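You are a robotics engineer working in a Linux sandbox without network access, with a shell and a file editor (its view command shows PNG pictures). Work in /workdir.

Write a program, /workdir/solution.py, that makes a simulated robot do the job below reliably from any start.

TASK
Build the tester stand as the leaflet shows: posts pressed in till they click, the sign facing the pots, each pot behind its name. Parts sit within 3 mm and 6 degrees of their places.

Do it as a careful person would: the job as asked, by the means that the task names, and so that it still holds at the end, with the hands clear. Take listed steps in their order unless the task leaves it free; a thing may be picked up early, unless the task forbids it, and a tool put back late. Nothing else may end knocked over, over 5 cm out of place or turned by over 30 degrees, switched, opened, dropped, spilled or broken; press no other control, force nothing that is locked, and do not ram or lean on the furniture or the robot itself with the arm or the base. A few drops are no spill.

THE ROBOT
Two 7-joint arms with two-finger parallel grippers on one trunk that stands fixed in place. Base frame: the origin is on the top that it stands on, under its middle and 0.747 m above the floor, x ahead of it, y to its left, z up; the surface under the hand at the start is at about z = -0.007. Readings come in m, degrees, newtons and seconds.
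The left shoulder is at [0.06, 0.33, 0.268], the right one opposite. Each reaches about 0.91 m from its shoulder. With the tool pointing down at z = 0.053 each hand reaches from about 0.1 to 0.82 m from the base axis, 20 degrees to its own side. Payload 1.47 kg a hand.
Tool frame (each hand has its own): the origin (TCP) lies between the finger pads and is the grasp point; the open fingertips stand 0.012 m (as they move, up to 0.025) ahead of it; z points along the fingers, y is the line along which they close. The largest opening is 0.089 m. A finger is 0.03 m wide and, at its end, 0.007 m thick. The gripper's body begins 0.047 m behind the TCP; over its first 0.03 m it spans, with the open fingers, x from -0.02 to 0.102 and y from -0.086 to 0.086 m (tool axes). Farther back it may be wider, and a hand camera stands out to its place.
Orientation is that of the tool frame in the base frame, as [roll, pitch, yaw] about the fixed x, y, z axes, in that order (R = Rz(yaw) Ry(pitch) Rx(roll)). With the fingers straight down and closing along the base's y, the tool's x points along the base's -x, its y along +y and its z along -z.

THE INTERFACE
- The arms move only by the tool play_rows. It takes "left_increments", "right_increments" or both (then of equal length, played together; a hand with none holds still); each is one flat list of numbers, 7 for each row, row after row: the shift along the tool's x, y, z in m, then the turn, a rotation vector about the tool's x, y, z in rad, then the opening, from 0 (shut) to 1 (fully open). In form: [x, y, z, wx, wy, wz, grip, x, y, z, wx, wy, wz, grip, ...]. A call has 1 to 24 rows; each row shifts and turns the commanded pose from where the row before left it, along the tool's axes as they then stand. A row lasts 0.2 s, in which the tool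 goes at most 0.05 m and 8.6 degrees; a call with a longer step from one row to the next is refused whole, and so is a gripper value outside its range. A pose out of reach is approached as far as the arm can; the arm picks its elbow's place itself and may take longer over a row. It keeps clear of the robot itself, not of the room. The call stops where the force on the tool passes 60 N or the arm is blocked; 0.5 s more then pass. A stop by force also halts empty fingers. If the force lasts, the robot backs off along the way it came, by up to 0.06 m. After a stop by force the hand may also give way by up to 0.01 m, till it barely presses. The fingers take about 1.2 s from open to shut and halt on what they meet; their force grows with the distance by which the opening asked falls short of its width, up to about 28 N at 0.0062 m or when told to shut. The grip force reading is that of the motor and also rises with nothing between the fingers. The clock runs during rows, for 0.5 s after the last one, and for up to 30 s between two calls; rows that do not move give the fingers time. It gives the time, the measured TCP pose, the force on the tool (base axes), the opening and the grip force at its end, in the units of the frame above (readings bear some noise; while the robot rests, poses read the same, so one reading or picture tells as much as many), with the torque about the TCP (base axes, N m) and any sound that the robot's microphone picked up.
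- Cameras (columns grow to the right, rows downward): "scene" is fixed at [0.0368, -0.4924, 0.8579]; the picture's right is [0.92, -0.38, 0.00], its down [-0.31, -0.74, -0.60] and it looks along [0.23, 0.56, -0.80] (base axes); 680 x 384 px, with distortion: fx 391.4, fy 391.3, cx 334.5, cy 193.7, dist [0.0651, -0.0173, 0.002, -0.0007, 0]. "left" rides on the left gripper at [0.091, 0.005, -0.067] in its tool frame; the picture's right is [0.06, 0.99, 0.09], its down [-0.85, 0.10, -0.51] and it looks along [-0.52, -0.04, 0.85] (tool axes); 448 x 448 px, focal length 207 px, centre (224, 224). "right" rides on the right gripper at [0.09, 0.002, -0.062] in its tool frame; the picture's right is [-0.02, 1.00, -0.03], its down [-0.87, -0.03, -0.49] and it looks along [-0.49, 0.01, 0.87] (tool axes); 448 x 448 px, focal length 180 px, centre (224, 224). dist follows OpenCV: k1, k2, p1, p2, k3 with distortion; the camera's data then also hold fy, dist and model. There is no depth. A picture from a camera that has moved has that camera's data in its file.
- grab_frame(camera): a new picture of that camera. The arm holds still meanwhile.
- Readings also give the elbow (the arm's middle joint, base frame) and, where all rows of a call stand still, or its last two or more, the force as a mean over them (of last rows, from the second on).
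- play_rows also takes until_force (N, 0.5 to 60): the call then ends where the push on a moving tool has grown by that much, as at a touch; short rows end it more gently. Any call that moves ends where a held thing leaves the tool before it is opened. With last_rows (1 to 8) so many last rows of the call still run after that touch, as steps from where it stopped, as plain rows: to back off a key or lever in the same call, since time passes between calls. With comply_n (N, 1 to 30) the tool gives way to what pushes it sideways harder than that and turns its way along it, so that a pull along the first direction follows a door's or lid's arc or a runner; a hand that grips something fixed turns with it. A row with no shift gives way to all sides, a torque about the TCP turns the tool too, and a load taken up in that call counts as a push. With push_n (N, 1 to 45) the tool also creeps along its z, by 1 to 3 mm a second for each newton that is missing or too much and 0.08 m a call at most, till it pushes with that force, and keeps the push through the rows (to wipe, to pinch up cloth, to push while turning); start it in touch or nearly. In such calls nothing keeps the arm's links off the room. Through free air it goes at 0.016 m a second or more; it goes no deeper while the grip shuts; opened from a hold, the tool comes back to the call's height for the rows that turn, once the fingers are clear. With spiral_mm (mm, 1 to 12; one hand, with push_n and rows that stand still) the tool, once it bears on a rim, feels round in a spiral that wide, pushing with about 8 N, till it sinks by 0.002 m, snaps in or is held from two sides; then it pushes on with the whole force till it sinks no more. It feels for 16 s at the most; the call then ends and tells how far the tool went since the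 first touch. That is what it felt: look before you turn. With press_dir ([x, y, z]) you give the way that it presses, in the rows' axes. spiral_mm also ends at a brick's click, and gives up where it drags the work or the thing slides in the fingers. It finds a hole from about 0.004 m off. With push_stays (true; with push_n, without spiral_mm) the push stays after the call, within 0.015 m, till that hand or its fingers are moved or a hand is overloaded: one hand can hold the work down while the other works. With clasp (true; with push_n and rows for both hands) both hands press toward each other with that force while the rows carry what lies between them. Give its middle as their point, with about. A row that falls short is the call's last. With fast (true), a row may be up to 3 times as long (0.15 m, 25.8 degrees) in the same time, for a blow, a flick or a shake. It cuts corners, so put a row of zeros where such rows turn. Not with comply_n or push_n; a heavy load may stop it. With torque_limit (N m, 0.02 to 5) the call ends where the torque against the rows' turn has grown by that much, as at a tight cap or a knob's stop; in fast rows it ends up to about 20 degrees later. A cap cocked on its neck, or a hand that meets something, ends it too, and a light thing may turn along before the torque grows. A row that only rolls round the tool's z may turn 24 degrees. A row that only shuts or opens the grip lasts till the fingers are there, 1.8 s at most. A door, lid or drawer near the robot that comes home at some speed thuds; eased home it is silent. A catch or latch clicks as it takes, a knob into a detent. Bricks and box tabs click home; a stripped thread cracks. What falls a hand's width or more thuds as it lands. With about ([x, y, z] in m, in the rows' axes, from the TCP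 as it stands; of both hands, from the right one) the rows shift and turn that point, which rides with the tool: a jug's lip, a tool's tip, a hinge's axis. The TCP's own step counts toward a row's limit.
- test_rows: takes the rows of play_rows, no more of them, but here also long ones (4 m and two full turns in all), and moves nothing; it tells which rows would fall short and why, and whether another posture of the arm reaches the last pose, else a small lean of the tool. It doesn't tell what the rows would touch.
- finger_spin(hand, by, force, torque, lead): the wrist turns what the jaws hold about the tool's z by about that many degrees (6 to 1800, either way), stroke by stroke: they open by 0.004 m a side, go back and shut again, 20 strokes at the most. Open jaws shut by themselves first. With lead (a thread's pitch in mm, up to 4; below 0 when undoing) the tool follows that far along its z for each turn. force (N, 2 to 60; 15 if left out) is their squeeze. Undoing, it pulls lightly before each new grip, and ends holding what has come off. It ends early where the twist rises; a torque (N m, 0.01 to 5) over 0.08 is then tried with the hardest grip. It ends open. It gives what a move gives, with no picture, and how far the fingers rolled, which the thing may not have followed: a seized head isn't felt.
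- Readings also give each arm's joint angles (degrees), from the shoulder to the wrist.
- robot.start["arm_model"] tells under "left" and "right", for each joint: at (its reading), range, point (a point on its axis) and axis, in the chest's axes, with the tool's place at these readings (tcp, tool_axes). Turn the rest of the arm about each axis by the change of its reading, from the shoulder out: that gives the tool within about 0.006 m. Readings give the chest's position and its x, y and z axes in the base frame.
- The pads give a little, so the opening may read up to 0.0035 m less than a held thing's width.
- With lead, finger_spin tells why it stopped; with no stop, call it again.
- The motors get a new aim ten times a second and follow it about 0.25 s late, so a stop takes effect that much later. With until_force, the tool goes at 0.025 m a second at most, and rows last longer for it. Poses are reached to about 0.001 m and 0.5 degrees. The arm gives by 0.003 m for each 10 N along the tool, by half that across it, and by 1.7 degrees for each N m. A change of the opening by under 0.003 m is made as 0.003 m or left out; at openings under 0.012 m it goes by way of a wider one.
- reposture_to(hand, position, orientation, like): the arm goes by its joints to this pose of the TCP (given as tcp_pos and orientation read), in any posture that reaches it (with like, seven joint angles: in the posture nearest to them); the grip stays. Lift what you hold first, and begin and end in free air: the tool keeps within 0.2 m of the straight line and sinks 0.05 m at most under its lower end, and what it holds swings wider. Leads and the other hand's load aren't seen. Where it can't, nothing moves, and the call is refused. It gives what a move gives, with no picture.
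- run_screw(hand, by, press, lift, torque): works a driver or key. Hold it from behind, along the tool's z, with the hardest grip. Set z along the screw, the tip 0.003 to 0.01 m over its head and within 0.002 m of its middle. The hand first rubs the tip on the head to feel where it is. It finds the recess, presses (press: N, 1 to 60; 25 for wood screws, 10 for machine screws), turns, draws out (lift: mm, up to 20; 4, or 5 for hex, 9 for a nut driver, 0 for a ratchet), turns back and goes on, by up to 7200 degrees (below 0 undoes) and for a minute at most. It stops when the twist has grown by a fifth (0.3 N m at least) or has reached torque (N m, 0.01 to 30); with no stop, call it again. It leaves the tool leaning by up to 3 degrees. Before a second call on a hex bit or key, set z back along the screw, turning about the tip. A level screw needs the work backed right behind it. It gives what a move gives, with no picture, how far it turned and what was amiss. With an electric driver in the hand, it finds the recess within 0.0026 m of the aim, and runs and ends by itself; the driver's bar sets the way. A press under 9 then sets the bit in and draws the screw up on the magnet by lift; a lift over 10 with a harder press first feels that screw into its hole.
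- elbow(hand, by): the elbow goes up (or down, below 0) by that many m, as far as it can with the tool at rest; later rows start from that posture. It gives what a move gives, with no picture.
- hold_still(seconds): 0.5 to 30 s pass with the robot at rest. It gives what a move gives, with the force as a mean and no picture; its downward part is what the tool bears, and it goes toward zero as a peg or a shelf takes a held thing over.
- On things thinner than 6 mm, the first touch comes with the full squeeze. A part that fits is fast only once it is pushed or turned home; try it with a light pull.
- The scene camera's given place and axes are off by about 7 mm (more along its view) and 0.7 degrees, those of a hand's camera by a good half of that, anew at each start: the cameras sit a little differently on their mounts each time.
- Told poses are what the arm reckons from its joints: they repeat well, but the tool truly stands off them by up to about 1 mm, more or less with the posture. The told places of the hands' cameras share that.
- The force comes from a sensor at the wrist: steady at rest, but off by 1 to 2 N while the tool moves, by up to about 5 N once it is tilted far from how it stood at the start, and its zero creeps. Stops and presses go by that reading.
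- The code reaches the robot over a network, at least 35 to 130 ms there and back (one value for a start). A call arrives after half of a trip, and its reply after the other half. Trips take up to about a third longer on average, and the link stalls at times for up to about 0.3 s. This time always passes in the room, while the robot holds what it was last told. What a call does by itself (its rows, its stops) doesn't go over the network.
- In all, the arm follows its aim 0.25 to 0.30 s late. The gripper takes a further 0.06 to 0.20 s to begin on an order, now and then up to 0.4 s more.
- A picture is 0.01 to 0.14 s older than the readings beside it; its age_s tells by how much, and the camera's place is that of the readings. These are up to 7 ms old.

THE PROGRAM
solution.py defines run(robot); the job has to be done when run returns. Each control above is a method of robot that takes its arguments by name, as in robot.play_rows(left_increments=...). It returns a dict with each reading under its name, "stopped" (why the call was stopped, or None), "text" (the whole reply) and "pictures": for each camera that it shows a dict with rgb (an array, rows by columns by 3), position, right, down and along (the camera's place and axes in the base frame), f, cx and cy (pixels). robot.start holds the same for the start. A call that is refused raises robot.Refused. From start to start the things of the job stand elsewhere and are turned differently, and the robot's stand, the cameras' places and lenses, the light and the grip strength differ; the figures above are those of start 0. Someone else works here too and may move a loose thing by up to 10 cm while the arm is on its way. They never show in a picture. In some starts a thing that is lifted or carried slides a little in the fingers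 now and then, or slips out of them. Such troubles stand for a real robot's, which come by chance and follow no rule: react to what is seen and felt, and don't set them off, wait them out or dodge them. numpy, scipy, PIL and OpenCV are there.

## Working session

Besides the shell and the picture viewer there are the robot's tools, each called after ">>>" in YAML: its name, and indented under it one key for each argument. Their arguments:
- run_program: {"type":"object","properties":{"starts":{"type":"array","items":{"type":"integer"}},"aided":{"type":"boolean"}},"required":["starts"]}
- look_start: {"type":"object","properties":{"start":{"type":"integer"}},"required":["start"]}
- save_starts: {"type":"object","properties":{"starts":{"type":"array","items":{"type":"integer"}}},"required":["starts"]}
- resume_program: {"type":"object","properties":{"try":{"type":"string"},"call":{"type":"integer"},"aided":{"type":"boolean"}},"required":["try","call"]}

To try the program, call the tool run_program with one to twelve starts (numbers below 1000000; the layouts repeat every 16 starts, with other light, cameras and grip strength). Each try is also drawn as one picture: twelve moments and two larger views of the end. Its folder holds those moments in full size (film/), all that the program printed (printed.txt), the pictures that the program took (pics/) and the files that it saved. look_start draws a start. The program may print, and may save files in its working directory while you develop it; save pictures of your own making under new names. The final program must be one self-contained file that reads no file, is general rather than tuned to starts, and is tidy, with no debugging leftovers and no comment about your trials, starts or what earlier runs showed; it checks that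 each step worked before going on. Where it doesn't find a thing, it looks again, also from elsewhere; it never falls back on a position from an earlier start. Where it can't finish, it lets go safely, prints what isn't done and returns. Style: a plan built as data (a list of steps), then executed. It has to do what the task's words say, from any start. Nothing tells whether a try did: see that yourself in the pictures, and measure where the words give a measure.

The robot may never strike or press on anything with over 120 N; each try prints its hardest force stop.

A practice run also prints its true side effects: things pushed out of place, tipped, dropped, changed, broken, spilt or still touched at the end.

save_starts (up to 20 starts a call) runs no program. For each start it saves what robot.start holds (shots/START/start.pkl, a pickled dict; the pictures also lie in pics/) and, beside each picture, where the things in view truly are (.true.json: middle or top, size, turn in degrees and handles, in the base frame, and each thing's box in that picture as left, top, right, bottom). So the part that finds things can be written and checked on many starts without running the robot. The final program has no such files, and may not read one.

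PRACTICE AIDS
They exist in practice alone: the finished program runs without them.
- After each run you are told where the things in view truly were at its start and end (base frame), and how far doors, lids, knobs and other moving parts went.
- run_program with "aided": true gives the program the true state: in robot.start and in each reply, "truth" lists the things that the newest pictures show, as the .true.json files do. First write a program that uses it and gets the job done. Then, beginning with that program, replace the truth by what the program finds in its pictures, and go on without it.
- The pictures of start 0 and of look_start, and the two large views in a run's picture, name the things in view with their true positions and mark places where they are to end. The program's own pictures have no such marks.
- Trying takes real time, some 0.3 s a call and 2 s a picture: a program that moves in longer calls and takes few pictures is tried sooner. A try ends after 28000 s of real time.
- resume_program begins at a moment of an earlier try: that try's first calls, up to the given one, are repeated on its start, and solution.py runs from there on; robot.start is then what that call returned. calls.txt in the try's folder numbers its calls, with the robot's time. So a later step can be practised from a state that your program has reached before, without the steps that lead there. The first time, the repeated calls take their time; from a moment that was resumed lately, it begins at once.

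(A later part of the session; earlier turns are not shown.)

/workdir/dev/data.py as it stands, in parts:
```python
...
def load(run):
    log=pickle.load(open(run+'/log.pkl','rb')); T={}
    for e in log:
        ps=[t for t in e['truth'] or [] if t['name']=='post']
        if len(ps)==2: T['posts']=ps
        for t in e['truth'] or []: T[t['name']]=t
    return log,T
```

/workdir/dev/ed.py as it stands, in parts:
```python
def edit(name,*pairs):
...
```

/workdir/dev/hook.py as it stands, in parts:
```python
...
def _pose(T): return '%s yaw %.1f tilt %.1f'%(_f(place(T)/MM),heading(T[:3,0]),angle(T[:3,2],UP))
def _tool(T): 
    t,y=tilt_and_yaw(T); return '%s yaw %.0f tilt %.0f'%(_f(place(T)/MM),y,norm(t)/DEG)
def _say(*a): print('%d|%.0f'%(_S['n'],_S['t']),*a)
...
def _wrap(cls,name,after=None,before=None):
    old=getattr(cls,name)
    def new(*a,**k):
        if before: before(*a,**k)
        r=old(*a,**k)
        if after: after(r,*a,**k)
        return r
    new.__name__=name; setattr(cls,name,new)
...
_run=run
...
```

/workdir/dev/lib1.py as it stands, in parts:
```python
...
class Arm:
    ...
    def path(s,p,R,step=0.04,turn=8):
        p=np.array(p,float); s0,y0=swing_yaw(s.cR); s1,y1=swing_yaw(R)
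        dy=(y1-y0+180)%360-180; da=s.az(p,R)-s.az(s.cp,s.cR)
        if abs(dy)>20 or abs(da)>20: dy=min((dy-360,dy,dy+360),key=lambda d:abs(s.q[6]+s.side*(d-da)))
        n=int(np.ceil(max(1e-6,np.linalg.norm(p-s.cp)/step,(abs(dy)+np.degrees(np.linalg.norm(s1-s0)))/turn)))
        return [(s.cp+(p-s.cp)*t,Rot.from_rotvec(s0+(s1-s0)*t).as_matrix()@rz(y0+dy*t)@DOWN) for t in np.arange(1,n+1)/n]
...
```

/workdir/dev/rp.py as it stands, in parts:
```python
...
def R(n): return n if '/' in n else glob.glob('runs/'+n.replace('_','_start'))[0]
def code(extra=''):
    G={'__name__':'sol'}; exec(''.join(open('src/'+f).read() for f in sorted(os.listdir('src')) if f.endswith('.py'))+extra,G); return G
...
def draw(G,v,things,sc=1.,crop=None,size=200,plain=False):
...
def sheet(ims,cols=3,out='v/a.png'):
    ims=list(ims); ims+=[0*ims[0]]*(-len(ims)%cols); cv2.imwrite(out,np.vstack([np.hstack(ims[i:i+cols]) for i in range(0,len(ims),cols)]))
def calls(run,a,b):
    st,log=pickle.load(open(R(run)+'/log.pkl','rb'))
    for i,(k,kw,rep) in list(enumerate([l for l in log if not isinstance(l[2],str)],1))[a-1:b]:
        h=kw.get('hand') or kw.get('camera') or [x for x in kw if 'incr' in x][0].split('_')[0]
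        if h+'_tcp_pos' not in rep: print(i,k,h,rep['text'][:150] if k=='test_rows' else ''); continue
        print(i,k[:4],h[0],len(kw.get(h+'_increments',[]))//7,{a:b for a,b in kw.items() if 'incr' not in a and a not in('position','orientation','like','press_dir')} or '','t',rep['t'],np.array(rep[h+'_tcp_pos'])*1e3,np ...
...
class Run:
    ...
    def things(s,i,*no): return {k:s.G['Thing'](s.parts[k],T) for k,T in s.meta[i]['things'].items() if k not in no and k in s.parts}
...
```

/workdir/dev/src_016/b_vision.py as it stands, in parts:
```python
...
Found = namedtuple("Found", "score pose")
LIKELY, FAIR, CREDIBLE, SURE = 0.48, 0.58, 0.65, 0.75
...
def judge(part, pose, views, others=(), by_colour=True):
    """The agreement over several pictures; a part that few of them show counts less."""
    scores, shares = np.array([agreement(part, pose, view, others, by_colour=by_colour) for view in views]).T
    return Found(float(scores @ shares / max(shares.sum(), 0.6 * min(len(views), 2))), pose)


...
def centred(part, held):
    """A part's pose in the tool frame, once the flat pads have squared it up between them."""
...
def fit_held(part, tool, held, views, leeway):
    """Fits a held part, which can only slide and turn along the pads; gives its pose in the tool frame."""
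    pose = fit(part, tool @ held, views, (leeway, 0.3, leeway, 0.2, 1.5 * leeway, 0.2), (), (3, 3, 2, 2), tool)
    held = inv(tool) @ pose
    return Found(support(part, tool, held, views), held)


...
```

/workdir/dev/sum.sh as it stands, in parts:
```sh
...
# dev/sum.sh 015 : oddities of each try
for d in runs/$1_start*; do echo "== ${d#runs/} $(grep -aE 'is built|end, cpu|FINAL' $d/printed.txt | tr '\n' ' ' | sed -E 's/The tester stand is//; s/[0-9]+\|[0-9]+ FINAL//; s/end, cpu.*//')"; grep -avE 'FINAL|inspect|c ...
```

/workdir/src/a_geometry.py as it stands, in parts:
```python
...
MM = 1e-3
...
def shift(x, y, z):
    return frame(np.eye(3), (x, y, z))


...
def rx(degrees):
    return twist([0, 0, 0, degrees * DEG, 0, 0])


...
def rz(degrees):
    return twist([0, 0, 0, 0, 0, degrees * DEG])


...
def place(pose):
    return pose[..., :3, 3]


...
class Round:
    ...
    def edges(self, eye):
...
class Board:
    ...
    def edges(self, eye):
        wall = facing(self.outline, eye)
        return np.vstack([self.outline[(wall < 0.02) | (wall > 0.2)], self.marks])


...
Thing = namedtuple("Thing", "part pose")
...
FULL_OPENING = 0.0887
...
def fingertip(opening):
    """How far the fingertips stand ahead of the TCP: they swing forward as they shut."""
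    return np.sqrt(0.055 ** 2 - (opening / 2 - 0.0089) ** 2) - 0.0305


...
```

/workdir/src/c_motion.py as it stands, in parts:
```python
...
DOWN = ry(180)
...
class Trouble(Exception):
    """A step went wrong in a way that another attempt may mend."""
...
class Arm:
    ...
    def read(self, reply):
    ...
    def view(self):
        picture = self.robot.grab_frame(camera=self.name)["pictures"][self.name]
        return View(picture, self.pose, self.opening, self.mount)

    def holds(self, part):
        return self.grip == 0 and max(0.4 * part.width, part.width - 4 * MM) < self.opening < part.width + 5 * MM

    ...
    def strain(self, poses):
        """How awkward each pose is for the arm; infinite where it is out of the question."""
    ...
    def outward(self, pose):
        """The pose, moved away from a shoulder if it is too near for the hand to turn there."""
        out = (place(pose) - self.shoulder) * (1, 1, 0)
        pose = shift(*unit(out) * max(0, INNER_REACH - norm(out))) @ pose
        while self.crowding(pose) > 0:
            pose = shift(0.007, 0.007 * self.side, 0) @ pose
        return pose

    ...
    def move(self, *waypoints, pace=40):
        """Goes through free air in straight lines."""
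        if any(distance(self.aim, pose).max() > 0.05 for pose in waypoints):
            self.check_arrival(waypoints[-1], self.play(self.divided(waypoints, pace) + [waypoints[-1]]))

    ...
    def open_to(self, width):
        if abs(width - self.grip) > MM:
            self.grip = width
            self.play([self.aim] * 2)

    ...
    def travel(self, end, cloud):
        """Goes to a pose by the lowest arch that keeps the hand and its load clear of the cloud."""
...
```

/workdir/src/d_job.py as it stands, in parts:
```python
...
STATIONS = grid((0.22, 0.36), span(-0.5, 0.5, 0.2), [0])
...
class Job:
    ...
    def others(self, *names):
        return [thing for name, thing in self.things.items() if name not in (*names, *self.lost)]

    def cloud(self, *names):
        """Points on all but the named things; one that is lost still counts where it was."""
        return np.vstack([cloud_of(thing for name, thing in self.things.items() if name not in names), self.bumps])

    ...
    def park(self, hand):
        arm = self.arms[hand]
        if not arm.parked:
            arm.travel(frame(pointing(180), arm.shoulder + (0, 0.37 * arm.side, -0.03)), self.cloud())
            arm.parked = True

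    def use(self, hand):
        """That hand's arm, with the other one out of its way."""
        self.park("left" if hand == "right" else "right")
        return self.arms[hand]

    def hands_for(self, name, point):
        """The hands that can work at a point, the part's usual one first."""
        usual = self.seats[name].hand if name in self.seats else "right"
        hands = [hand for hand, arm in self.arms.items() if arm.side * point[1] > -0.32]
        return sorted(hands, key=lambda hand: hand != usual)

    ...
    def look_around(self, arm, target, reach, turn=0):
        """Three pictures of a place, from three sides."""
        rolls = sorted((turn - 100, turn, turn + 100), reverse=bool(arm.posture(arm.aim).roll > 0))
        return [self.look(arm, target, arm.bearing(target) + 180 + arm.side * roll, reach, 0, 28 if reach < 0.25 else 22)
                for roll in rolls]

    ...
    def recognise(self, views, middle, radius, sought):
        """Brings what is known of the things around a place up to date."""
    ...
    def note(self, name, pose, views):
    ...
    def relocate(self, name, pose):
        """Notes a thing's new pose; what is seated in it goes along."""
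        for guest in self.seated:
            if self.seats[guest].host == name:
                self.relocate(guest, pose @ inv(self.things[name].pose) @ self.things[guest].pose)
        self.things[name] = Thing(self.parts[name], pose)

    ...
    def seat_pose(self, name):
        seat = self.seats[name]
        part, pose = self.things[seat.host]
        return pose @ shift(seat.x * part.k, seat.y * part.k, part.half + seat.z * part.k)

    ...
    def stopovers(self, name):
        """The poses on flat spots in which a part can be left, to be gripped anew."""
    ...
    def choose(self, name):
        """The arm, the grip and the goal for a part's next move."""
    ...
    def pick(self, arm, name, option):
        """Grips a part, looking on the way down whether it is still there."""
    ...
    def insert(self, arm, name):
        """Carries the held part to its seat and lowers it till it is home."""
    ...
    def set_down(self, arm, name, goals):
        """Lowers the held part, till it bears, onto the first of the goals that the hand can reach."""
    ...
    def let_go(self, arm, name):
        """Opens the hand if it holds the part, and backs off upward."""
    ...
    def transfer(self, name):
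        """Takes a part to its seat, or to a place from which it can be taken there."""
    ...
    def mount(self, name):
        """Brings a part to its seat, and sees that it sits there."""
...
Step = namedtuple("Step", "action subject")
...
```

```bash
cd /workdir && export OPENBLAS_NUM_THREADS=1 && python3 - <<'E'
import sys; sys.path.insert(0,'dev')
from ed import edit
edit('a','((-35.7, -24.5, 4.3), (-24.5, 24.5, 10.7), (24.5, 35.7, 4.3))','((-35, -24.3, 4.3), (-24.3, 24.3, 10.5), (24.3, 35, 4.3))',
'''class Obstacle:''','''class FlatSign(Board):
    """The sign lying on a face, so that it can only be gripped by its edges."""
    grain = 6 * MM
    boxes_mm = (((-60, -39, -2.5), (60, 39, 2.5)),)
    along_mm = (25, -25)
    tips_mm = (-1.8,)


class Obstacle:''')
edit('b','''    return tilted if tilted.score > level.score + (0.08 if isinstance(part, Round) else 0.03) else level
''','''    return tilted if tilted.score > level.score + (0.08 if isinstance(part, Round) and axis == 2 else 0.03) else level
''')
edit('d',
'''    def use(self, hand):
        """That hand's arm, with the other one out of its way."""
        self.park("left" if hand == "right" else "right")
''','''    def use(self, hand):
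        """That hand's arm, with the other one out of its way."""
        self.park(OTHER[hand])
''',
'''self.arms["left" if arm.name == "right" else "right"]''','self.arms[OTHER[arm.name]]',
'''POSTS = (''','''OTHER = {"left": "right", "right": "left"}
POSTS = (''',
'''HOVER = 16 * MM
''','''HOVER = 16 * MM
MEETING_POINT = (0.28, 0, 0.17)
''',
'''    def choose(self, name):
        """The arm, the grip and the goal for a part's next move."""''','''    def choose(self, name, goals):
        """The arm and the grip that take a part to the first goal that allows it, and that goal's index."""''',
'''enumerate([self.seat_pose(name), *self.stopovers(name)])''','enumerate(goals)',
'''pick, goal if index else None''','pick, index',
'''        arm.load = Thing(part, centred(part, inv(arm.pose) @ pose))
        del self.things[name]
        self.lost.add(name)
        self.held_look = fit_held(part, arm.pose, arm.load.pose, [arm.view()], 0.5).pose
''','''        self.take(arm, part, pose)
        del self.things[name]
        self.lost.add(name)

    def take(self, arm, part, pose):
        """Notes how a part sits in the hand that has just shut on it, and how its camera sees it there."""
        arm.load = Thing(part, centred(part, inv(arm.pose) @ pose))
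        self.held_look = fit_held(part, arm.pose, arm.load.pose, [arm.view()], 0.5).pose

    def hand_over(self, giver, part, held):
        """Passes the sign from a hand that has it by its edges to the other, which takes it by its faces."""
        taker = self.arms[OTHER[giver.name]]
        pad = shift(-np.copysign(33, inv(held)[0, 3]) * part.k, 0, 10 * part.k + fingertip(part.width))
        meetings = [shift(*MEETING_POINT) @ rx(-45 * taker.side) @ rz(spin) for spin in (0, 180)]
        pose, hold = min(itertools.product(meetings, (pad @ DOWN, pad @ rz(180) @ DOWN)),
                         key=lambda way: giver.strain(way[0] @ inv(held)) + taker.strain(way[0] @ way[1]))
        giver.travel(pose @ inv(held), self.cloud())
        tool, back = giver.pose @ held @ hold, shift(0, 0, -0.09)
        taker.open_to(0.03)
        taker.travel(tool @ back, self.cloud())
        try:
            taker.move(tool, pace=10)
            taker.open_to(0)
            if not taker.holds(part):
                raise Trouble(f"the {taker.name} hand missed the sign")
        except Trouble:
            taker.open_to(0.03)
            taker.move(tool @ back, pace=10)
            self.park(taker.name)
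            raise
        giver.open_to(FULL_OPENING)
        self.take(taker, part, giver.pose @ held)
        giver.load = None
        giver.move(giver.aim @ back, pace=10)
        return self.use(taker.name)
''',
'''            if arm.holds(part):
                self.lost.discard(name)
''','''            if arm.holds(part) and part is self.parts[name]:
                self.lost.discard(name)
''',
('''    def transfer(self, name):''','''    def mount(self'''),'''    def transfer(self, name):
        """Takes a part to its seat, or to a place from which it can be taken there."""
        part, pose = self.things[name]
        goals, flip = [self.seat_pose(name), *self.stopovers(name)], rx(-90 * np.sign(pose[2, 1]))
        lies_flat = isinstance(part, Sign) and abs(pose[2, 1]) > 0.7
        if lies_flat:
            self.things[name], goals = Thing(FlatSign(part.k / MM), pose @ flip), [pose @ flip]
            self.lost.add(name)
        arm, option, index = self.choose(name, goals)
        clicks, refuges = arm.clicks, [self.things[name].pose, *goals[1:]]
        try:
            self.pick(arm, name, option)
            if lies_flat:
                arm = self.hand_over(arm, part, arm.load.pose @ inv(flip))
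            if index == 0:
                self.insert(arm, name)
                self.felt_home.add(name)
            else:
                self.set_down(arm, name, [goals[index], *refuges])
        except Trouble as trouble:
            print(f"{trouble}; looking again")
            arm = next((holder for holder in self.arms.values() if holder.load), arm)
            if arm.load:
                self.set_down(self.use(arm.name), name, refuges)
        self.let_go(arm, name)
        if arm.clicks > clicks and name in POSTS:
            self.clicked.add(name)

''',
'''    def recognise(self, views, middle, radius, sought):
        """Brings what is known of the things around a place up to date."""''','''    def recognise(self, views, middle, radius, sought, bar=FAIR):
        """Brings what is known of the things around a place up to date; right there, a score of bar will do."""''',
'''                    if score > (FAIR if norm(place(pose) - middle) < 0.02 else CREDIBLE):
                        self.note(name, pose, views)
                    else:
                        self.hints[name] = place(pose)
''','''                    if score > (bar if norm(place(pose) - middle) < 0.02 else CREDIBLE):
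                        self.note(name, pose, views)
                    else:
                        self.hints.setdefault(name, []).append(Found(score, pose))
''',
'''        self.relocate(name, pose)
        self.lost.discard(name)
''','''        self.relocate(name, pose)
        self.lost.discard(name)
        self.hints.pop(name, None)
''',
('''    def inspect(self, name, hand=None):''','''    # ---- moving things'''),'''    def look_closely(self, name, hand, middle, bar=FAIR):
        """Looks at a place from close by; tells whether the named thing is there."""
        arm = self.use(hand or self.hands_for(name, middle)[0])
        self.recognise(self.look_around(arm, middle, 0.21), middle, 0.14, [name], bar)
        return name not in self.lost and norm(place(self.things[name].pose) - middle) < 0.05

    def inspect(self, name, hand=None):
        """Takes a close look at a thing; if it isn't where it was, looks for it from there outward."""
        def hints():
            return [place(pose) for _, pose in sorted(self.hints.get(name, []), key=lambda f: -f.score)]

        near = place(self.things[name if name in self.things else "base"].pose) * (1, 1, 0)
        stations, tried = [near, *sorted(STATIONS, key=lambda station: norm(station - near))], []
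        for count in range(2 * len(stations)):
            leads = [spot for spot in hints() if all(norm(spot - other) > 0.02 for other in tried)]
            if leads or name not in self.lost:
                tried.append(leads[0] if leads else place(self.things[name].pose))
                if self.look_closely(name, hand, tried[-1]):
                    return
            elif stations:
                station = stations.pop(0)
                if hand in (None, *self.hands_for(name, station)):
                    arm = self.use(hand or self.hands_for(name, station)[0])
                    self.recognise(self.look_around(arm, station, 0.28, 25 * (-1) ** count), station, 0.2, [name])
        if not any(self.look_closely(name, hand, spot, LIKELY) for spot in hints()[:1]):
            raise Trouble(f"the {name} was not found")

''')
edit('h',"'q%.2f'%judge(j.parts[name],T,r,j.others(name)).score","'q%.2f'%judge(j.parts[name],T,_S['views'],j.others(name)).score",
"_wrap(Job,'inspect',_insp)","_wrap(Job,'inspect',_insp)\n_wrap(Job,'look_around',lambda r,*a:_S.update(views=r))",
"'' if r[2] is None else 'STOPOVER '+_pose(r[2])","'' if not r[2] else 'STOPOVER '+_pose(a[0][r[2]])",
"PLAN=[Step(",'''_CHAOS=[]
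def _drop(r,a,*k):
    n=_S.get('name')
    if a.load and n in _S['drop']:
        _S['drop'][n]-=1
        if _S['drop'][n]<0 or k==():
            del _S['drop'][n]; _say('CHAOS drop',n,_tool(a.pose)); a.open_to(a.opening+.008); a.open_to(0); raise Trouble('dropped')
_wrap(Arm,'swing_to',_drop)
_wrap(Job,'check_hold',None,lambda j,a,*k:_drop(0,a))
PLAN=[Step(''',
"    try: _run(_Tap","""    g=np.random.default_rng(int(np.asarray(robot.start['pictures']['scene']['rgb']).sum())); _S['drop']={str(g.choice(c)):int(g.integers(0,3)) for c in _CHAOS}
    try: _run(_Tap""")
E
cat > mk.sh <<'E'
#!/bin/sh
# mk.sh [final | chaos "[['sign'],['cup','left post']]"]  (one of each inner list is dropped on purpose, dev only)
cd /workdir; cat src/a_geometry.py src/b_vision.py src/c_motion.py src/d_job.py > solution.py
[ "$1" = final ] || cat dev/hook.py >> solution.py
[ "$1" = chaos ] && echo "_CHAOS=$2" >> solution.py
python3 -c "exec(open('solution.py').read())" && wc -l solution.py
E
./mk.sh chaos "[['sign'],['cup','lemongrass pot'],['turmeric pot','vanilla pot']]"
```

```text
1879 solution.py
```

>>> run_program:
  starts: [6,8,14,2]
  aided: true

```text
start 6: the program ran to its end; ended at 1001 s after 721 calls; force stops 1, the hardest at 82 N; side effects: tester left was pushed out of place; picture: runs/017_start6/film.png
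truly, at the start (base frame, m): top shelf middle [0.226, 0.347, 0.015], turned -91.0 degrees; sign middle [0.329, 0.344, 0.037], turned 89.0 degrees; spatula cup middle [0.228, -0.279, 0.019], turned 27.0 degrees; lemongrass tester middle [0.234, -0.159, 0.017], turned -157.0 degrees; turmeric tester middle [0.335, -0.279, 0.017], turned -73.0 degrees; vanilla tester middle [0.244, -0.219, 0.017], turned -23.0 degrees; post middle [0.328, -0.156, 0.037], turned -180.0 degrees; post middle [0.327, -0.217, 0.037], turned -90.0 degrees; tester stand leaflet middle [0.509, 0.046, 0.118], turned -97.0 degrees; ribbon reel middle [0.533, -0.345, 0.008], turned -129.0 degrees; card pack middle [0.6, -0.248, 0.009], turned -121.0 degrees; tester pot tray middle [0.271, -0.217, 0.003], turned -90.0 degrees; tester stand base middle [0.247, 0.059, 0.002], turned -91.0 degrees; twine spool middle [0.65, -0.441, 0.037], turned -63.0 degrees
truly, at the end (base frame, m): top shelf middle [0.351, 0.373, 0.063], turned 88.0 degrees; sign middle [0.35, 0.345, 0.094], turned 88.0 degrees; spatula cup middle [0.351, 0.422, 0.069], turned -21.0 degrees; lemongrass tester middle [0.416, 0.302, 0.018], turned -31.0 degrees; turmeric tester middle [0.419, 0.372, 0.018], turned 42.0 degrees; vanilla tester middle [0.421, 0.441, 0.018], turned 53.0 degrees; post middle [0.348, 0.284, 0.034], turned 17.0 degrees; post middle [0.353, 0.462, 0.034], turned 116.0 degrees; tester board tray middle [0.191, 0.48, 0.003], turned -79.0 degrees
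                                                                                                                                                                                                                                                                                                                                                                                                                                                                                                                                                                                                                                                                                                                                                                                                                                                                                                                                                                                                                                                                                                                                                                                                                                                                                                                                                                                                                                                                                                                                                                                                                                                                                                                                                                                                                                                                                                                                                                                                                                                                                                                                                                                                                                                                                                                                                                                                                                                                                                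                                                                                                  .

start 8: the program ran to its end; ended at 857 s after 585 calls; force stops 0; side effects: none; picture: runs/017_start8/film.png
truly, at the start (base frame, m): top shelf middle [0.223, 0.44, 0.014], turned 155.0 degrees; sign middle [0.383, 0.392, 0.043], turned 85.0 degrees; spatula cup middle [0.221, -0.097, 0.025], turned 116.0 degrees; lemongrass tester middle [0.23, -0.248, 0.022], turned 25.0 degrees; turmeric tester middle [0.235, -0.171, 0.022], turned 123.0 degrees; vanilla tester middle [0.333, -0.227, 0.022], turned 76.0 degrees; post middle [0.351, -0.107, 0.043], turned 27.0 degrees; post middle [0.347, -0.172, 0.043], turned -93.0 degrees; tester stand leaflet middle [0.54, 0.083, 0.141], turned -94.0 degrees; tester pot tray middle [0.287, -0.169, 0.008], turned -93.0 degrees; tester stand base middle [0.269, 0.101, 0.006], turned -93.0 degrees; card pack middle [0.618, -0.234, 0.013], turned -119.0 degrees; tester board tray middle [0.323, 0.397, 0.006], turned -95.0 degrees; ribbon reel middle [0.567, -0.336, 0.01], turned -95.0 degrees; twine spool middle [0.648, -0.409, 0.042], turned -115.0 degrees; mailer bundle middle [0.639, 0.47, 0.019], turned -93.0 degrees
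truly, at the end (base frame, m): top shelf middle [0.316, 0.098, 0.072], turned -93.0 degrees; sign middle [0.317, 0.129, 0.105], turned -93.0 degrees; spatula cup middle [0.048, -0.236, 0.018], turned 103.0 degrees; lemongrass tester middle [0.229, -0.248, 0.022], turned 24.0 degrees; turmeric tester middle [0.235, -0.172, 0.022], turned 124.0 degrees; vanilla tester middle [0.333, -0.227, 0.022], turned 76.0 degrees; post middle [0.311, 0.003, 0.04], turned -76.0 degrees
                                                                                                                                                                                                                                                                                                                                                                                                                                                                                                                                                                                                                                                                                                                                                                                                                                                                                                                                                                                                                                                                                                                                                                                                                                                                                                                                                                                                                                                                                                                                                                                                                                                                                                                                                                                                                                                                                                                                                                                                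                                                                                                                                                                                                                                                                                                                                                                                                                                                                                                                                                                                                  .

start 14: the program ran to its end; ended at 1237 s after 815 calls; force stops 0; side effects: none; picture: runs/017_start14/film.png
truly, at the start (base frame, m): top shelf middle [0.217, 0.299, 0.015], turned -86.0 degrees; sign middle [0.322, 0.306, 0.037], turned 94.0 degrees; spatula cup middle [0.381, -0.325, 0.019], turned -123.0 degrees; lemongrass tester middle [0.25, -0.332, 0.017], turned -161.0 degrees; turmeric tester middle [0.252, -0.26, 0.017], turned 133.0 degrees; vanilla tester middle [0.26, -0.204, 0.017], turned -50.0 degrees; post middle [0.362, -0.189, 0.037], turned -84.0 degrees; post middle [0.369, -0.251, 0.037], turned -84.0 degrees; tester stand leaflet middle [0.517, 0.019, 0.116], turned -90.0 degrees; tester stand base middle [0.266, 0.014, 0.001], turned -86.0 degrees; tester pot tray middle [0.312, -0.257, 0.003], turned -84.0 degrees; card pack middle [0.626, -0.238, 0.01], turned -54.0 degrees; ribbon reel middle [0.61, -0.376, 0.007], turned -101.0 degrees; tester board tray middle [0.264, 0.302, 0.002], turned -86.0 degrees
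truly, at the end (base frame, m): top shelf middle [0.309, 0.018, 0.064], turned -85.0 degrees; sign middle [0.307, 0.047, 0.095], turned -86.0 degrees
                                                                                                                                                                                                                                                                                                                                                                                                                                                                                                                                                                                                                                                                                                                                                                                                                                                                                                                                                                                                                                                                                                                                                                                                                                                                                                                                                                                                                                                                                                                                                                                                                                                                                                                                                                                                                                                                                                                                                                                                                                                                                                                                                                                                                                                                                                                                       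                                                                                                                                                                                                                                                           .

start 2: the program ran to its end; ended at 704 s after 515 calls; force stops 0; side effects: tester orange was dropped, not set down; picture: runs/017_start2/film.png
truly, at the start (base frame, m): top shelf middle [0.153, 0.509, 0.016], turned 14.0 degrees; sign middle [0.319, 0.501, 0.046], turned 98.0 degrees; spatula cup middle [0.268, -0.049, 0.027], turned 118.0 degrees; lemongrass tester middle [0.254, -0.201, 0.024], turned 159.0 degrees; turmeric tester middle [0.251, -0.12, 0.024], turned 72.0 degrees; vanilla tester middle [0.369, -0.195, 0.024], turned 58.0 degrees; post middle [0.367, -0.044, 0.046], turned -88.0 degrees; post middle [0.369, -0.112, 0.046], turned -85.0 degrees; tester stand leaflet middle [0.52, 0.179, 0.138], turned -84.0 degrees; tester pot tray middle [0.307, -0.115, 0.009], turned -88.0 degrees; tester board tray middle [0.257, 0.492, 0.008], turned -82.0 degrees; mailer bundle middle [0.555, 0.586, 0.021], turned -73.0 degrees; tester stand base middle [0.254, 0.149, 0.007], turned -84.0 degrees; ribbon reel middle [0.584, -0.242, 0.013], turned -55.0 degrees; card pack middle [0.666, -0.11, 0.014], turned -94.0 degrees
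truly, at the end (base frame, m): top shelf middle [0.301, 0.155, 0.076], turned -84.0 degrees; sign middle [0.298, 0.187, 0.11], turned -84.0 degrees; spatula cup middle [0.307, 0.1, 0.082], turned 50.0 degrees; lemongrass tester middle [0.219, 0.226, 0.025], turned -27.0 degrees; turmeric tester middle [0.226, 0.148, 0.025], turned -152.0 degrees; vanilla tester middle [0.235, 0.07, 0.025], turned -121.0 degrees; post middle [0.291, 0.253, 0.043], turned -68.0 degrees; post middle [0.312, 0.056, 0.043], turned -63.0 degrees; tester board tray middle [0.255, 0.492, 0.008], turned -82.0 degrees
                                                                                                                                                                                                                                                                                                                                                                                                                                                                                                                                                                                                                                                                                                                                                                                                                                                                                                                                                                                                                                                                                                                                                                                                                                                                                                                                                                                                                                                                                                                                                                                                                                                                                                                                                                                                                                                                     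                                                                                                                                                                                                                                                                                                                                                                                                                                                                                                                                                                                                                                                                                                                             .
```

```bash
cd /workdir && for s in 6 8 14 2; do echo "== $s"; sed -n '/CHAOS drop sign/,$p' runs/017_start$s/printed.txt | grep -avE 'lower|picked|^\.|^ *$|Not done|File|\^|Traceback|raise|self\.|action' | sed -E 's/; the commanded pose is now the measured one//; s/tyaw [-0-9.]+ //; s/hold (v[0-9+]+) .* slid/hold \1 slid/' | cut -c1-150 | head -${N:-22}; done
```

```text
== 6
241|324 CHAOS drop sign [289.3 86.8 148.6] yaw 89 tilt 0
dropped; looking again
247|333   stopped stopped in row 3 (left hand): the force on the tool passed its limit at 82 N (the readings are from after the stop); the commanded p
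the sign can't be set down as it is held
257|346 inspect sign v62 [348.3 345.6 108.5] yaw 89.1 tilt 0.0 q0.51 ERR [-1.7 0.6 14.5] ttilt 0
257|346  choose left [348.3 345.6 138.2] yaw -91 tilt 0 cost 0.1 open 21 
the sign seems to have moved; looking again
271|366 inspect sign v66 [348.9 345.6 106.8] yaw 88.5 tilt 1.1 q0.62 ERR [-1.1 0.6 12.8] ttilt 0
271|366  choose left [348.4 345.8 136.5] yaw -91 tilt 1 cost 0.2 open 21 
the sign seems to have moved; looking again
287|388 inspect sign v71 [349.3 345.9 105.6] yaw 88.9 tilt 1.3 q0.62 ERR [-0.7 0.9 11.6] ttilt 0
287|388  choose left [348.8 346.5 135.3] yaw -91 tilt 1 cost 0.2 open 21 
the sign seems to have moved; looking again
303|410 inspect sign v76 [349.0 345.6 100.8] yaw 88.3 tilt 0.0 q0.67 ERR [-1.0 0.6 6.8] ttilt 0
303|410  choose left [349.0 345.6 130.6] yaw -92 tilt 0 cost 0.1 open 21 
319|431   host False [0.0 0.0 0.0]
326|440   LOST base v83
326|440   LOST shelf v83
346|467 inspect shelf v92 OFF [0.0 0.1 -1.1] yaw -0.1 tilt 0.0 q0.71 ERR [-0.2 0.5 -1.0] ttilt 0
359|485   hold v93+1 slid [-0.9 -0.0 -10.1] 0.1 ERR [-0.5 -0.2 -0.6] ttilt 0 mytilt 0.2
380|515 inspect sign v97 OFF [0.3 -0.9 -0.2] yaw -0.2 tilt 0.0 q0.85 ERR [-0.1 0.6 -1.3] ttilt 0
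394|535 inspect cup v100 [227.5 -278.8 18.6] yaw 0.0 tilt 0.0 q0.70 ERR [-0.5 0.2 -0.4] ttilt 0
== 8
237|316 CHAOS drop sign [316.8 128.3 163.3] yaw 87 tilt 0
dropped; looking again
the sign can't be set down as it is held
253|339   LOST sign v62
259|348 inspect sign v65 [338.1 397.3 12.0] yaw 88.6 tilt 101.7 q0.81 ERR [0.1 0.3 -0.0] ttilt 102
259|348  choose left [335.5 423.0 27.6] yaw -93 tilt 20 cost 1.0 open 94 
275|369 REFUSED reposture_to it found no way there; nothing moved
276|371 REFUSED reposture_to it found no way there; nothing moved
277|373   heard thud
277|373   stopped stopped in row 5 (left hand): the held thing left the tool
the left arm stopped: stopped in row 5 (left hand): the held thing left the tool; looking again
279|376 REFUSED reposture_to it found no way there; nothing moved
298|404 inspect sign v74 [238.2 -6.1 17.8] yaw -95.4 tilt 90.0 q0.88 ERR [0.2 -0.1 -0.2] ttilt 90
298|404  choose left [235.9 -31.4 32.7] yaw 85 tilt 8 cost 2.0 open 94 
314|427 REFUSED reposture_to it found no way there; nothing moved
315|428   stopped stopped in row 5 (left hand): the arm was blocked
the left arm stopped: stopped in row 5 (left hand): the arm was blocked; looking again
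317|431 REFUSED reposture_to it found no way there; nothing moved
320|435   heard thud
335|455 inspect sign v83 [143.4 -38.2 10.3] yaw 61.8 tilt 99.1 q0.85 ERR [0.4 -0.2 0.3] ttilt 99
335|455  choose left [152.5 -16.2 26.9] yaw 62 tilt 15 cost 2.4 open 88 
369|501   host True [0.7 0.9 0.0]
== 14
231|316 CHAOS drop sign [306.6 47.3 151.1] yaw 95 tilt 0
dropped; looking again
249|340   LOST sign v62
249|340 inspect sign v62 [321.8 307.1 36.4] yaw 94.1 tilt 0.8 q0.84 ERR [0.8 0.1 -0.6] ttilt 0
249|340  choose left [321.4 307.1 66.3] yaw -86 tilt 1 cost 0.2 open 21 
272|370   hold v67+1 slid [0.4 -0.0 0.5] 0.4 ERR [0.4 -0.9 0.1] ttilt 0 mytilt 0.3
290|397 inspect sign v71 OFF [-1.0 -0.1 0.3] yaw -0.5 tilt 0.0 q0.83 ERR [-0.6 0.4 0.1] ttilt 0
305|420 inspect cup v74 [380.8 -325.1 19.3] yaw 0.0 tilt 0.0 q0.82 ERR [-0.2 -0.1 0.3] ttilt 0
305|420  choose right [382.1 -325.1 50.0] yaw -178 tilt 8 cost 0.2 open 53 
323|443   hold v79+0 slid [-0.0 -0.0 0.0] 0.0 ERR [-0.6 -0.8 0.3] ttilt 0 mytilt 0.1
337|458   hold v81+1 slid [-1.7 -0.3 0.1] 0.7 ERR [-0.3 1.6 -0.1] ttilt 0 mytilt 0.7
355|485 inspect cup v85 OFF [0.5 0.6 1.3] yaw -10.3 tilt 0.0 q0.89 ERR [-0.1 -0.1 0.7] ttilt 0
363|495 inspect lemongrass pot v88 [249.5 -332.2 16.8] yaw -0.0 tilt 0.0 q0.88 ERR [-0.5 -0.2 -0.2] ttilt 0
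363|495  choose right [252.0 -332.1 42.2] yaw -178 tilt 16 cost 0.5 open 57 
378|516 CHAOS drop lemongrass pot [248.9 -19.6 148.4] yaw -56 tilt 8
379|518   heard thud
dropped; looking again
448|619 REFUSED reposture_to it found no way there; nothing moved
the right arm stopped: it fell short; looking from there
501|692 inspect lemongrass pot v136 [237.7 18.7 20.7] yaw 124.1 tilt 72.6 q0.56 ERR [-1.3 -0.3 -4.3] ttilt 63
501|692  choose right [227.7 33.1 38.7] yaw -55 tilt 31 cost 3.2 open 57 
the lemongrass pot seems to have moved; looking again
== 2
233|316 CHAOS drop sign [312.0 395.3 183.1] yaw -143 tilt 0
234|318   heard thud
dropped; looking again
254|344 inspect sign v64 [312.1 396.4 43.9] yaw 37.9 tilt 0.0 q0.90 ERR [0.1 0.4 -0.1] ttilt 0
254|344  choose left [312.1 396.4 74.4] yaw -142 tilt 0 cost 0.0 open 21 
279|374   hold v69+1 slid [-0.3 0.0 0.6] 0.0 ERR [0.3 0.2 -0.7] ttilt 0 mytilt 0.1
298|402 inspect sign v73 OFF [0.4 0.2 0.6] yaw 0.1 tilt 0.0 q0.90 ERR [0.1 0.4 0.0] ttilt 0
313|426 inspect cup v76 [268.3 -48.8 26.5] yaw 0.0 tilt 0.0 q0.88 ERR [0.3 0.2 -0.5] ttilt 0
313|426  choose right [270.9 -48.9 58.3] yaw 178 tilt 16 cost 0.6 open 56 
336|456   hold v81+1 slid [-0.5 -0.6 3.0] 10.9 ERR [0.4 -0.7 0.5] ttilt 10 mytilt 10.8
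354|482 inspect cup v85 OFF [0.4 0.2 1.1] yaw -39.9 tilt 0.0 q0.89 ERR [0.5 0.4 0.7] ttilt 0
362|492 inspect lemongrass pot v88 [253.6 -200.5 23.8] yaw -0.0 tilt 0.0 q0.92 ERR [-0.4 0.5 -0.2] ttilt 0
362|492  choose right [255.3 -198.8 48.7] yaw -133 tilt 16 cost 0.5 open 61 
375|511 CHAOS drop lemongrass pot [249.2 -64.1 152.2] yaw -80 tilt 6
376|512   heard thud
dropped; looking again
392|534 inspect lemongrass pot v97 [242.4 -55.1 23.6] yaw -0.0 tilt 0.0 q0.93 ERR [-0.6 0.9 -0.4] ttilt 0
392|534  choose right [242.2 -52.7 48.5] yaw -85 tilt 16 cost 0.5 open 61 
408|557   host True [1.1 -0.3 0.0]
409|557   hold v102+0 slid [0.0 -0.0 0.0] 0.0 ERR [-0.2 -0.2 -0.9] ttilt 0 mytilt 0.1
423|577 inspect lemongrass pot v105 OFF [-1.5 0.1 0.2] yaw -19.7 tilt 0.0 q0.79 ERR [-0.3 0.8 -0.0] ttilt 0
433|590 inspect turmeric pot v108 [250.8 -119.4 23.7] yaw -0.0 tilt 0.0 q0.97 ERR [-0.2 0.6 -0.3] ttilt 0
```

```bash
cd /workdir && export OPENBLAS_NUM_THREADS=1 && python3 - <<'E'
import sys; sys.path.insert(0,'dev')
from rp import *
calls('017_8',273,277); calls('017_8',313,315); print(); calls('017_8',350,364)
st,log=pickle.load(open(R('017_8')+'/log.pkl','rb'))
for k,kw,rep in log:
    if isinstance(rep,str): print('REF',np.round(kw['position'],2),np.round(kw['orientation']),np.round(kw['like']))
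E
for s in 8 14; do echo "== $s"; grep -avE 'lower|picked|^\.|^ *$|Not done|File|\^|Traceback|raise|self\.|action' runs/017_start$s/printed.txt| sed -E 's/; the commanded pose is now the measured one//; s/tyaw [-0-9.]+ //; s/hold (v[0-9+]+) .* slid/hold \1 slid/' | cut -c1-130 | tail -14; done
```

```text
273 repo l 0 {'hand': 'left'} t 366.1 [322.9 235.8 290. ] [-144.5  -31.6   55.2] F [0.6, 0.5, -1.0] o 78.8 q [ 39  -8   2 120 -22 108 107] 
274 repo l 0 {'hand': 'left'} t 367.3 [319.3 173.6 289.6] [-117.3  -34.7   36.5] F [0.4, 0.7, -1.2] o 78.8 q [ 49  15   1 102 -24 127 106] 
275 repo l 0 {'hand': 'left'} t 368.6 [314.3 111.5 289.8] [-90.9 -30.2  21.3] F [0.4, 1.0, -1.4] o 78.8 q [ 56  38  -1  82 -25 146  98] 
276 play l 5  t 371.2 [310.4  49.5 289.9] [-67.5 -21.1  12.7] F [0.3, 1.0, -1.2] o 78.8 q [ 85  66 -41  69 -34 153  47] 
277 play l 5  t 372.6 [306.4 -12.6 290. ] [-46.  -10.9  11.4] F [0.8, 0.9, -1.0] o 58.8 q [ 83  76 -32  64 -66 162  13] stopped in row 5 (left hand): the held thing left the tool; 
313 repo l 0 {'hand': 'left'} t 425.2 [270.8 -21.1 289.3] [-117.2   45.3   -9.6] F [0.2, 0.5, -1.0] o 78.3 q [ 69  49   0  52 -20 149  20] 
314 repo l 0 {'hand': 'left'} t 426.9 [281.9 -17.7 290.3] [-87.5  29.4  12. ] F [-2.0, 0.3, -5.2] o 83.6 q [ 71  66  -2  37 -41 165  19] 
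315 play l 5  t 428.4 [290.2 -15.6 287.6] [-72.5  15.3  15.3] F [0.3, 0.7, -1.3] o 83.6 q [ 73  70  -7  44 -54 167  17] stopped in row 5 (left hand): the arm was blocked; the comma

350 repo r 0 {'hand': 'right'} t 474.8 [ 110.5 -577.4  242.5] [-171.     0.1   -0.2] F [0.1, -0.4, -0.2] o 30.0 q [-82 -37   1 146   2  80 -81] 
351 repo r 0 {'hand': 'right'} t 476.1 [ 210.7 -516.9  246.2] [-162.3    0.1   -0.1] F [0.3, -0.5, -0.3] o 30.0 q [-58 -34  -2 143   8  86 -61] 
352 repo r 0 {'hand': 'right'} t 477.5 [ 299.6 -334.2  250.6] [-153.3    0.     0. ] F [0.3, -0.6, -0.4] o 30.0 q [-25 -42   0 150  24  84 -30] 
353 repo r 0 {'hand': 'right'} t 478.7 [ 265.4 -207.9  254.7] [-144.1    0.1   -0.3] F [0.2, -0.8, -0.5] o 30.0 q [ -5 -58   0 161  36  82 -11] 
354 repo r 0 {'hand': 'right'} t 480.2 [313.2 -88.4 258.8] [-135.2   -0.1   -0.1] F [0.2, -0.7, -0.4] o 30.0 q [ 22 -40   0 157  52  56  -6] 
355 play r 10  t 483.5 [313.9 -24.5 194.9] [-135.1   -0.1   -0.2] F [0.3, -0.5, -0.5] o 30.0 q [ 31 -25   7 157  70  39 -16] 
356 play r 2  t 485.1 [313.9 -24.5 194.9] [-135.    -0.2   -0.1] F [0.2, -0.4, -0.4] o 5.3 q [ 31 -25   7 157  70  39 -16] 
357 play l 2  t 486.3 [255.   10.5 180.7] [134.6   5.8  -5.7] F [0.0, 0.5, 0.2] o 88.8 q [ 43 -26   0 160  69  41 -12] 
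358 grab_frame right 
359 play l 10  t 489.0 [266.8  74.3 243.2] [134.6   5.8  -5.6] F [0.0, 0.4, 0.2] o 88.8 q [ 33 -42  -6 160  49  57  -2] 
360 repo l 0 {'hand': 'left'} t 490.4 [248.7 181.9 242.4] [143.8   5.2  -4.5] F [0.1, 0.3, -0.1] o 88.8 q [  4 -54   0 162  36  81  -8] 
361 repo l 0 {'hand': 'left'} t 491.6 [299.5 318.9 241.6] [152.5   4.3  -3. ] F [-0.2, 0.2, 0.3] o 88.8 q [-20 -38   0 149  23  85 -28] 
362 repo l 0 {'hand': 'left'} t 493.4 [196.7 527.3 240.7] [161.8   2.9  -1.8] F [0.1, 0.4, 0.2] o 88.8 q [-59 -31  -2 142   5  87 -63] 
363 repo l 0 {'hand': 'left'} t 495.2 [101.3 574.7 239. ] [171.2   1.6  -0.8] F [0.3, 0.5, 0.0] o 88.8 q [-77 -38  -3 146  -2  80 -79] 
364 repo l 0 {'hand': 'left'} t 496.6 [ 60.5 700.9 238.2] [179.8  -0.1  -0.1] F [0.0, 0.5, 0.0] o 88.8 q [-90 -19   0 135   0  65 -90] 
REF [0.3 0.1 0.3] [-67. -21.  13.] [ 60.  60.   0.  62. -38. 167.  78.]
REF [ 0.3 -0.   0.3] [-46. -11.  11.] [ 61.  71.   0.  75. -38. 171.  74.]
REF [ 0.3 -0.   0.3] [-68. -19.  14.] [ 63.  66.   0.  59. -31. 170.  82.]
REF [ 0.3 -0.   0.3] [-66.  10.  15.] [ 71.  69.   0.  54. -47. 169.  35.]
REF [ 0.3 -0.   0.3] [-95.   2.  10.] [ 70.  59.   0.  35. -47. 167.  41.]
REF [0.4 0.3 0.2] [180.   0. -10.] [63. 64.  0. 23.  0. 93. 74.]
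REF [0.4 0.3 0.2] [180.   0.  90.] [ 65.  65.   0.  23.  -0.  93. -24.]
== 8
396|537 inspect sign v93 OFF [-0.9 -0.3 -0.2] yaw 0.3 tilt 0.0 q0.88 ERR [0.3 -0.1 -0.8] ttilt 0
412|560 inspect cup v96 [222.3 -96.7 25.0] yaw 0.0 tilt 0.0 q0.69 ERR [1.3 0.3 0.0] ttilt 0
412|560  choose right [223.3 -97.6 55.8] yaw -38 tilt 8 cost 0.4 open 55 
424|579 CHAOS drop cup [268.8 -26.6 220.2] yaw -65 tilt 7
dropped; looking again
509|726 REFUSED reposture_to it found no way there; nothing moved
512|735 REFUSED reposture_to it found no way there; nothing moved
the right arm stopped: it fell short; looking from there
Stopped: the cup was not found.
    r=old(*a,**k)
    r=old(*a,**k)
<run_path>.Trouble: the cup was not found
578|857 FINAL worst 425.9 ['cup [294.8 -251.1 -59.9] yaw 103.0 tilt 80', 'lemongrass pot [425.9 2.6 -1.1] yaw 24.0 tilt 0', 'turme
578|857 end, cpu 116 views 145 rss 339
== 14
606|845   hold v165+0 slid [0.0 0.0 0.0] 0.0 ERR [21.5 150.2 32.4] ttilt 89 mytilt 0.2
619|863 inspect turmeric pot v168 OFF [-0.7 -0.1 -0.1] yaw 9.7 tilt 0.0 q0.83 ERR [21.9 151.6 4.7] ttilt 89
626|872 inspect vanilla pot v171 [239.7 13.7 19.2] yaw -0.0 tilt 180.0 q0.88 ERR [-0.3 -0.3 1.2] ttilt 0
632|911  choose left [235.6 9.1 44.4] yaw 48 tilt 35 cost 2.9 open 57 STOPOVER [259.5 -203.9 18.7] yaw 0.0 tilt 90.0
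675|974   LOST vanilla pot v177
701|1024   LOST turmeric pot v189
768|1154 REFUSED reposture_to it found no way there; nothing moved
the right arm stopped: it fell short; looking from there
Stopped: the vanilla pot was not found.
    r=old(*a,**k)
    r=old(*a,**k)
<run_path>.Trouble: the vanilla pot was not found
813|1236 FINAL worst 152.5 ['turmeric pot [148.4 -35.1 -4.3] yaw 18.0 tilt 89', 'vanilla pot [146.1 2.1 0.7] yaw -90.0 tilt 89'] 2
813|1236 end, cpu 221 views 226 rss 367
```

```bash
cd /workdir && sed -n '/^501|/,/^632|/p' runs/017_start14/printed.txt | grep -avE 'lower|picked' | sed -E 's/; the commanded pose is now the measured one//; s/tyaw [-0-9.]+ //; s/hold (v[0-9+]+) .* slid/hold \1 slid/' | cut -c1-130; export OPENBLAS_NUM_THREADS=1; python3 - <<'E'
import sys; sys.path.insert(0,'dev')
from rp import *
G=code(); globals().update({k:v for k,v in G.items() if k not in('__name__','run')})
r=Run(G,'017_14')
sheet([draw(G,r.view(i),r.things(i+1),1.7,c,170) for i,c in ((136,(.238,.018,.02)),(159,(.25,-.1,.02)),(168,(.24,0,.02)),(171,(.24,0,.02)),(177,(.26,-.2,.02)),(189,(.24,-.1,.02)))],3)
E
```

```text
501|692 inspect lemongrass pot v136 [237.7 18.7 20.7] yaw 124.1 tilt 72.6 q0.56 ERR [-1.3 -0.3 -4.3] ttilt 63
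501|692  choose right [227.7 33.1 38.7] yaw -55 tilt 31 cost 3.2 open 57 
the lemongrass pot seems to have moved; looking again
518|718 inspect lemongrass pot v140 [238.4 18.4 24.1] yaw 123.7 tilt 64.8 q0.71 ERR [-0.6 -0.6 -0.9] ttilt 63
518|718  choose right [227.3 35.2 40.5] yaw -57 tilt 30 cost 2.5 open 57 
537|745   hold v145+0 slid [-0.0 -0.0 0.0] 0.0 ERR [0.5 -0.2 -0.3] ttilt 1 mytilt 0.2
550|763 inspect lemongrass pot v148 OFF [-0.7 -1.4 0.1] yaw 79.7 tilt 0.0 q0.74 ERR [-0.2 0.6 -0.1] ttilt 0
558|773 inspect turmeric pot v151 [251.3 -260.4 16.8] yaw -0.0 tilt 0.0 q0.94 ERR [0.3 -0.4 -0.2] ttilt 0
558|773  choose right [252.2 -259.5 41.4] yaw -133 tilt 8 cost 0.3 open 57 
571|795 CHAOS drop turmeric pot [261.4 -116.7 136.2] yaw -64 tilt 3
dropped; looking again
588|822 inspect turmeric pot v160 [260.2 -203.7 16.7] yaw -0.0 tilt 0.0 q0.93 ERR [42.2 -65.7 3.7] ttilt 89
588|822  choose right [261.4 -203.1 41.2] yaw -153 tilt 8 cost 0.2 open 57 
606|845   hold v165+0 slid [0.0 0.0 0.0] 0.0 ERR [21.5 150.2 32.4] ttilt 89 mytilt 0.2
619|863 inspect turmeric pot v168 OFF [-0.7 -0.1 -0.1] yaw 9.7 tilt 0.0 q0.83 ERR [21.9 151.6 4.7] ttilt 89
626|872 inspect vanilla pot v171 [239.7 13.7 19.2] yaw -0.0 tilt 180.0 q0.88 ERR [-0.3 -0.3 1.2] ttilt 0
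632|911  choose left [235.6 9.1 44.4] yaw 48 tilt 35 cost 2.9 open 57 STOPOVER [259.5 -203.9 18.7] yaw 0.0 tilt 90.0
```

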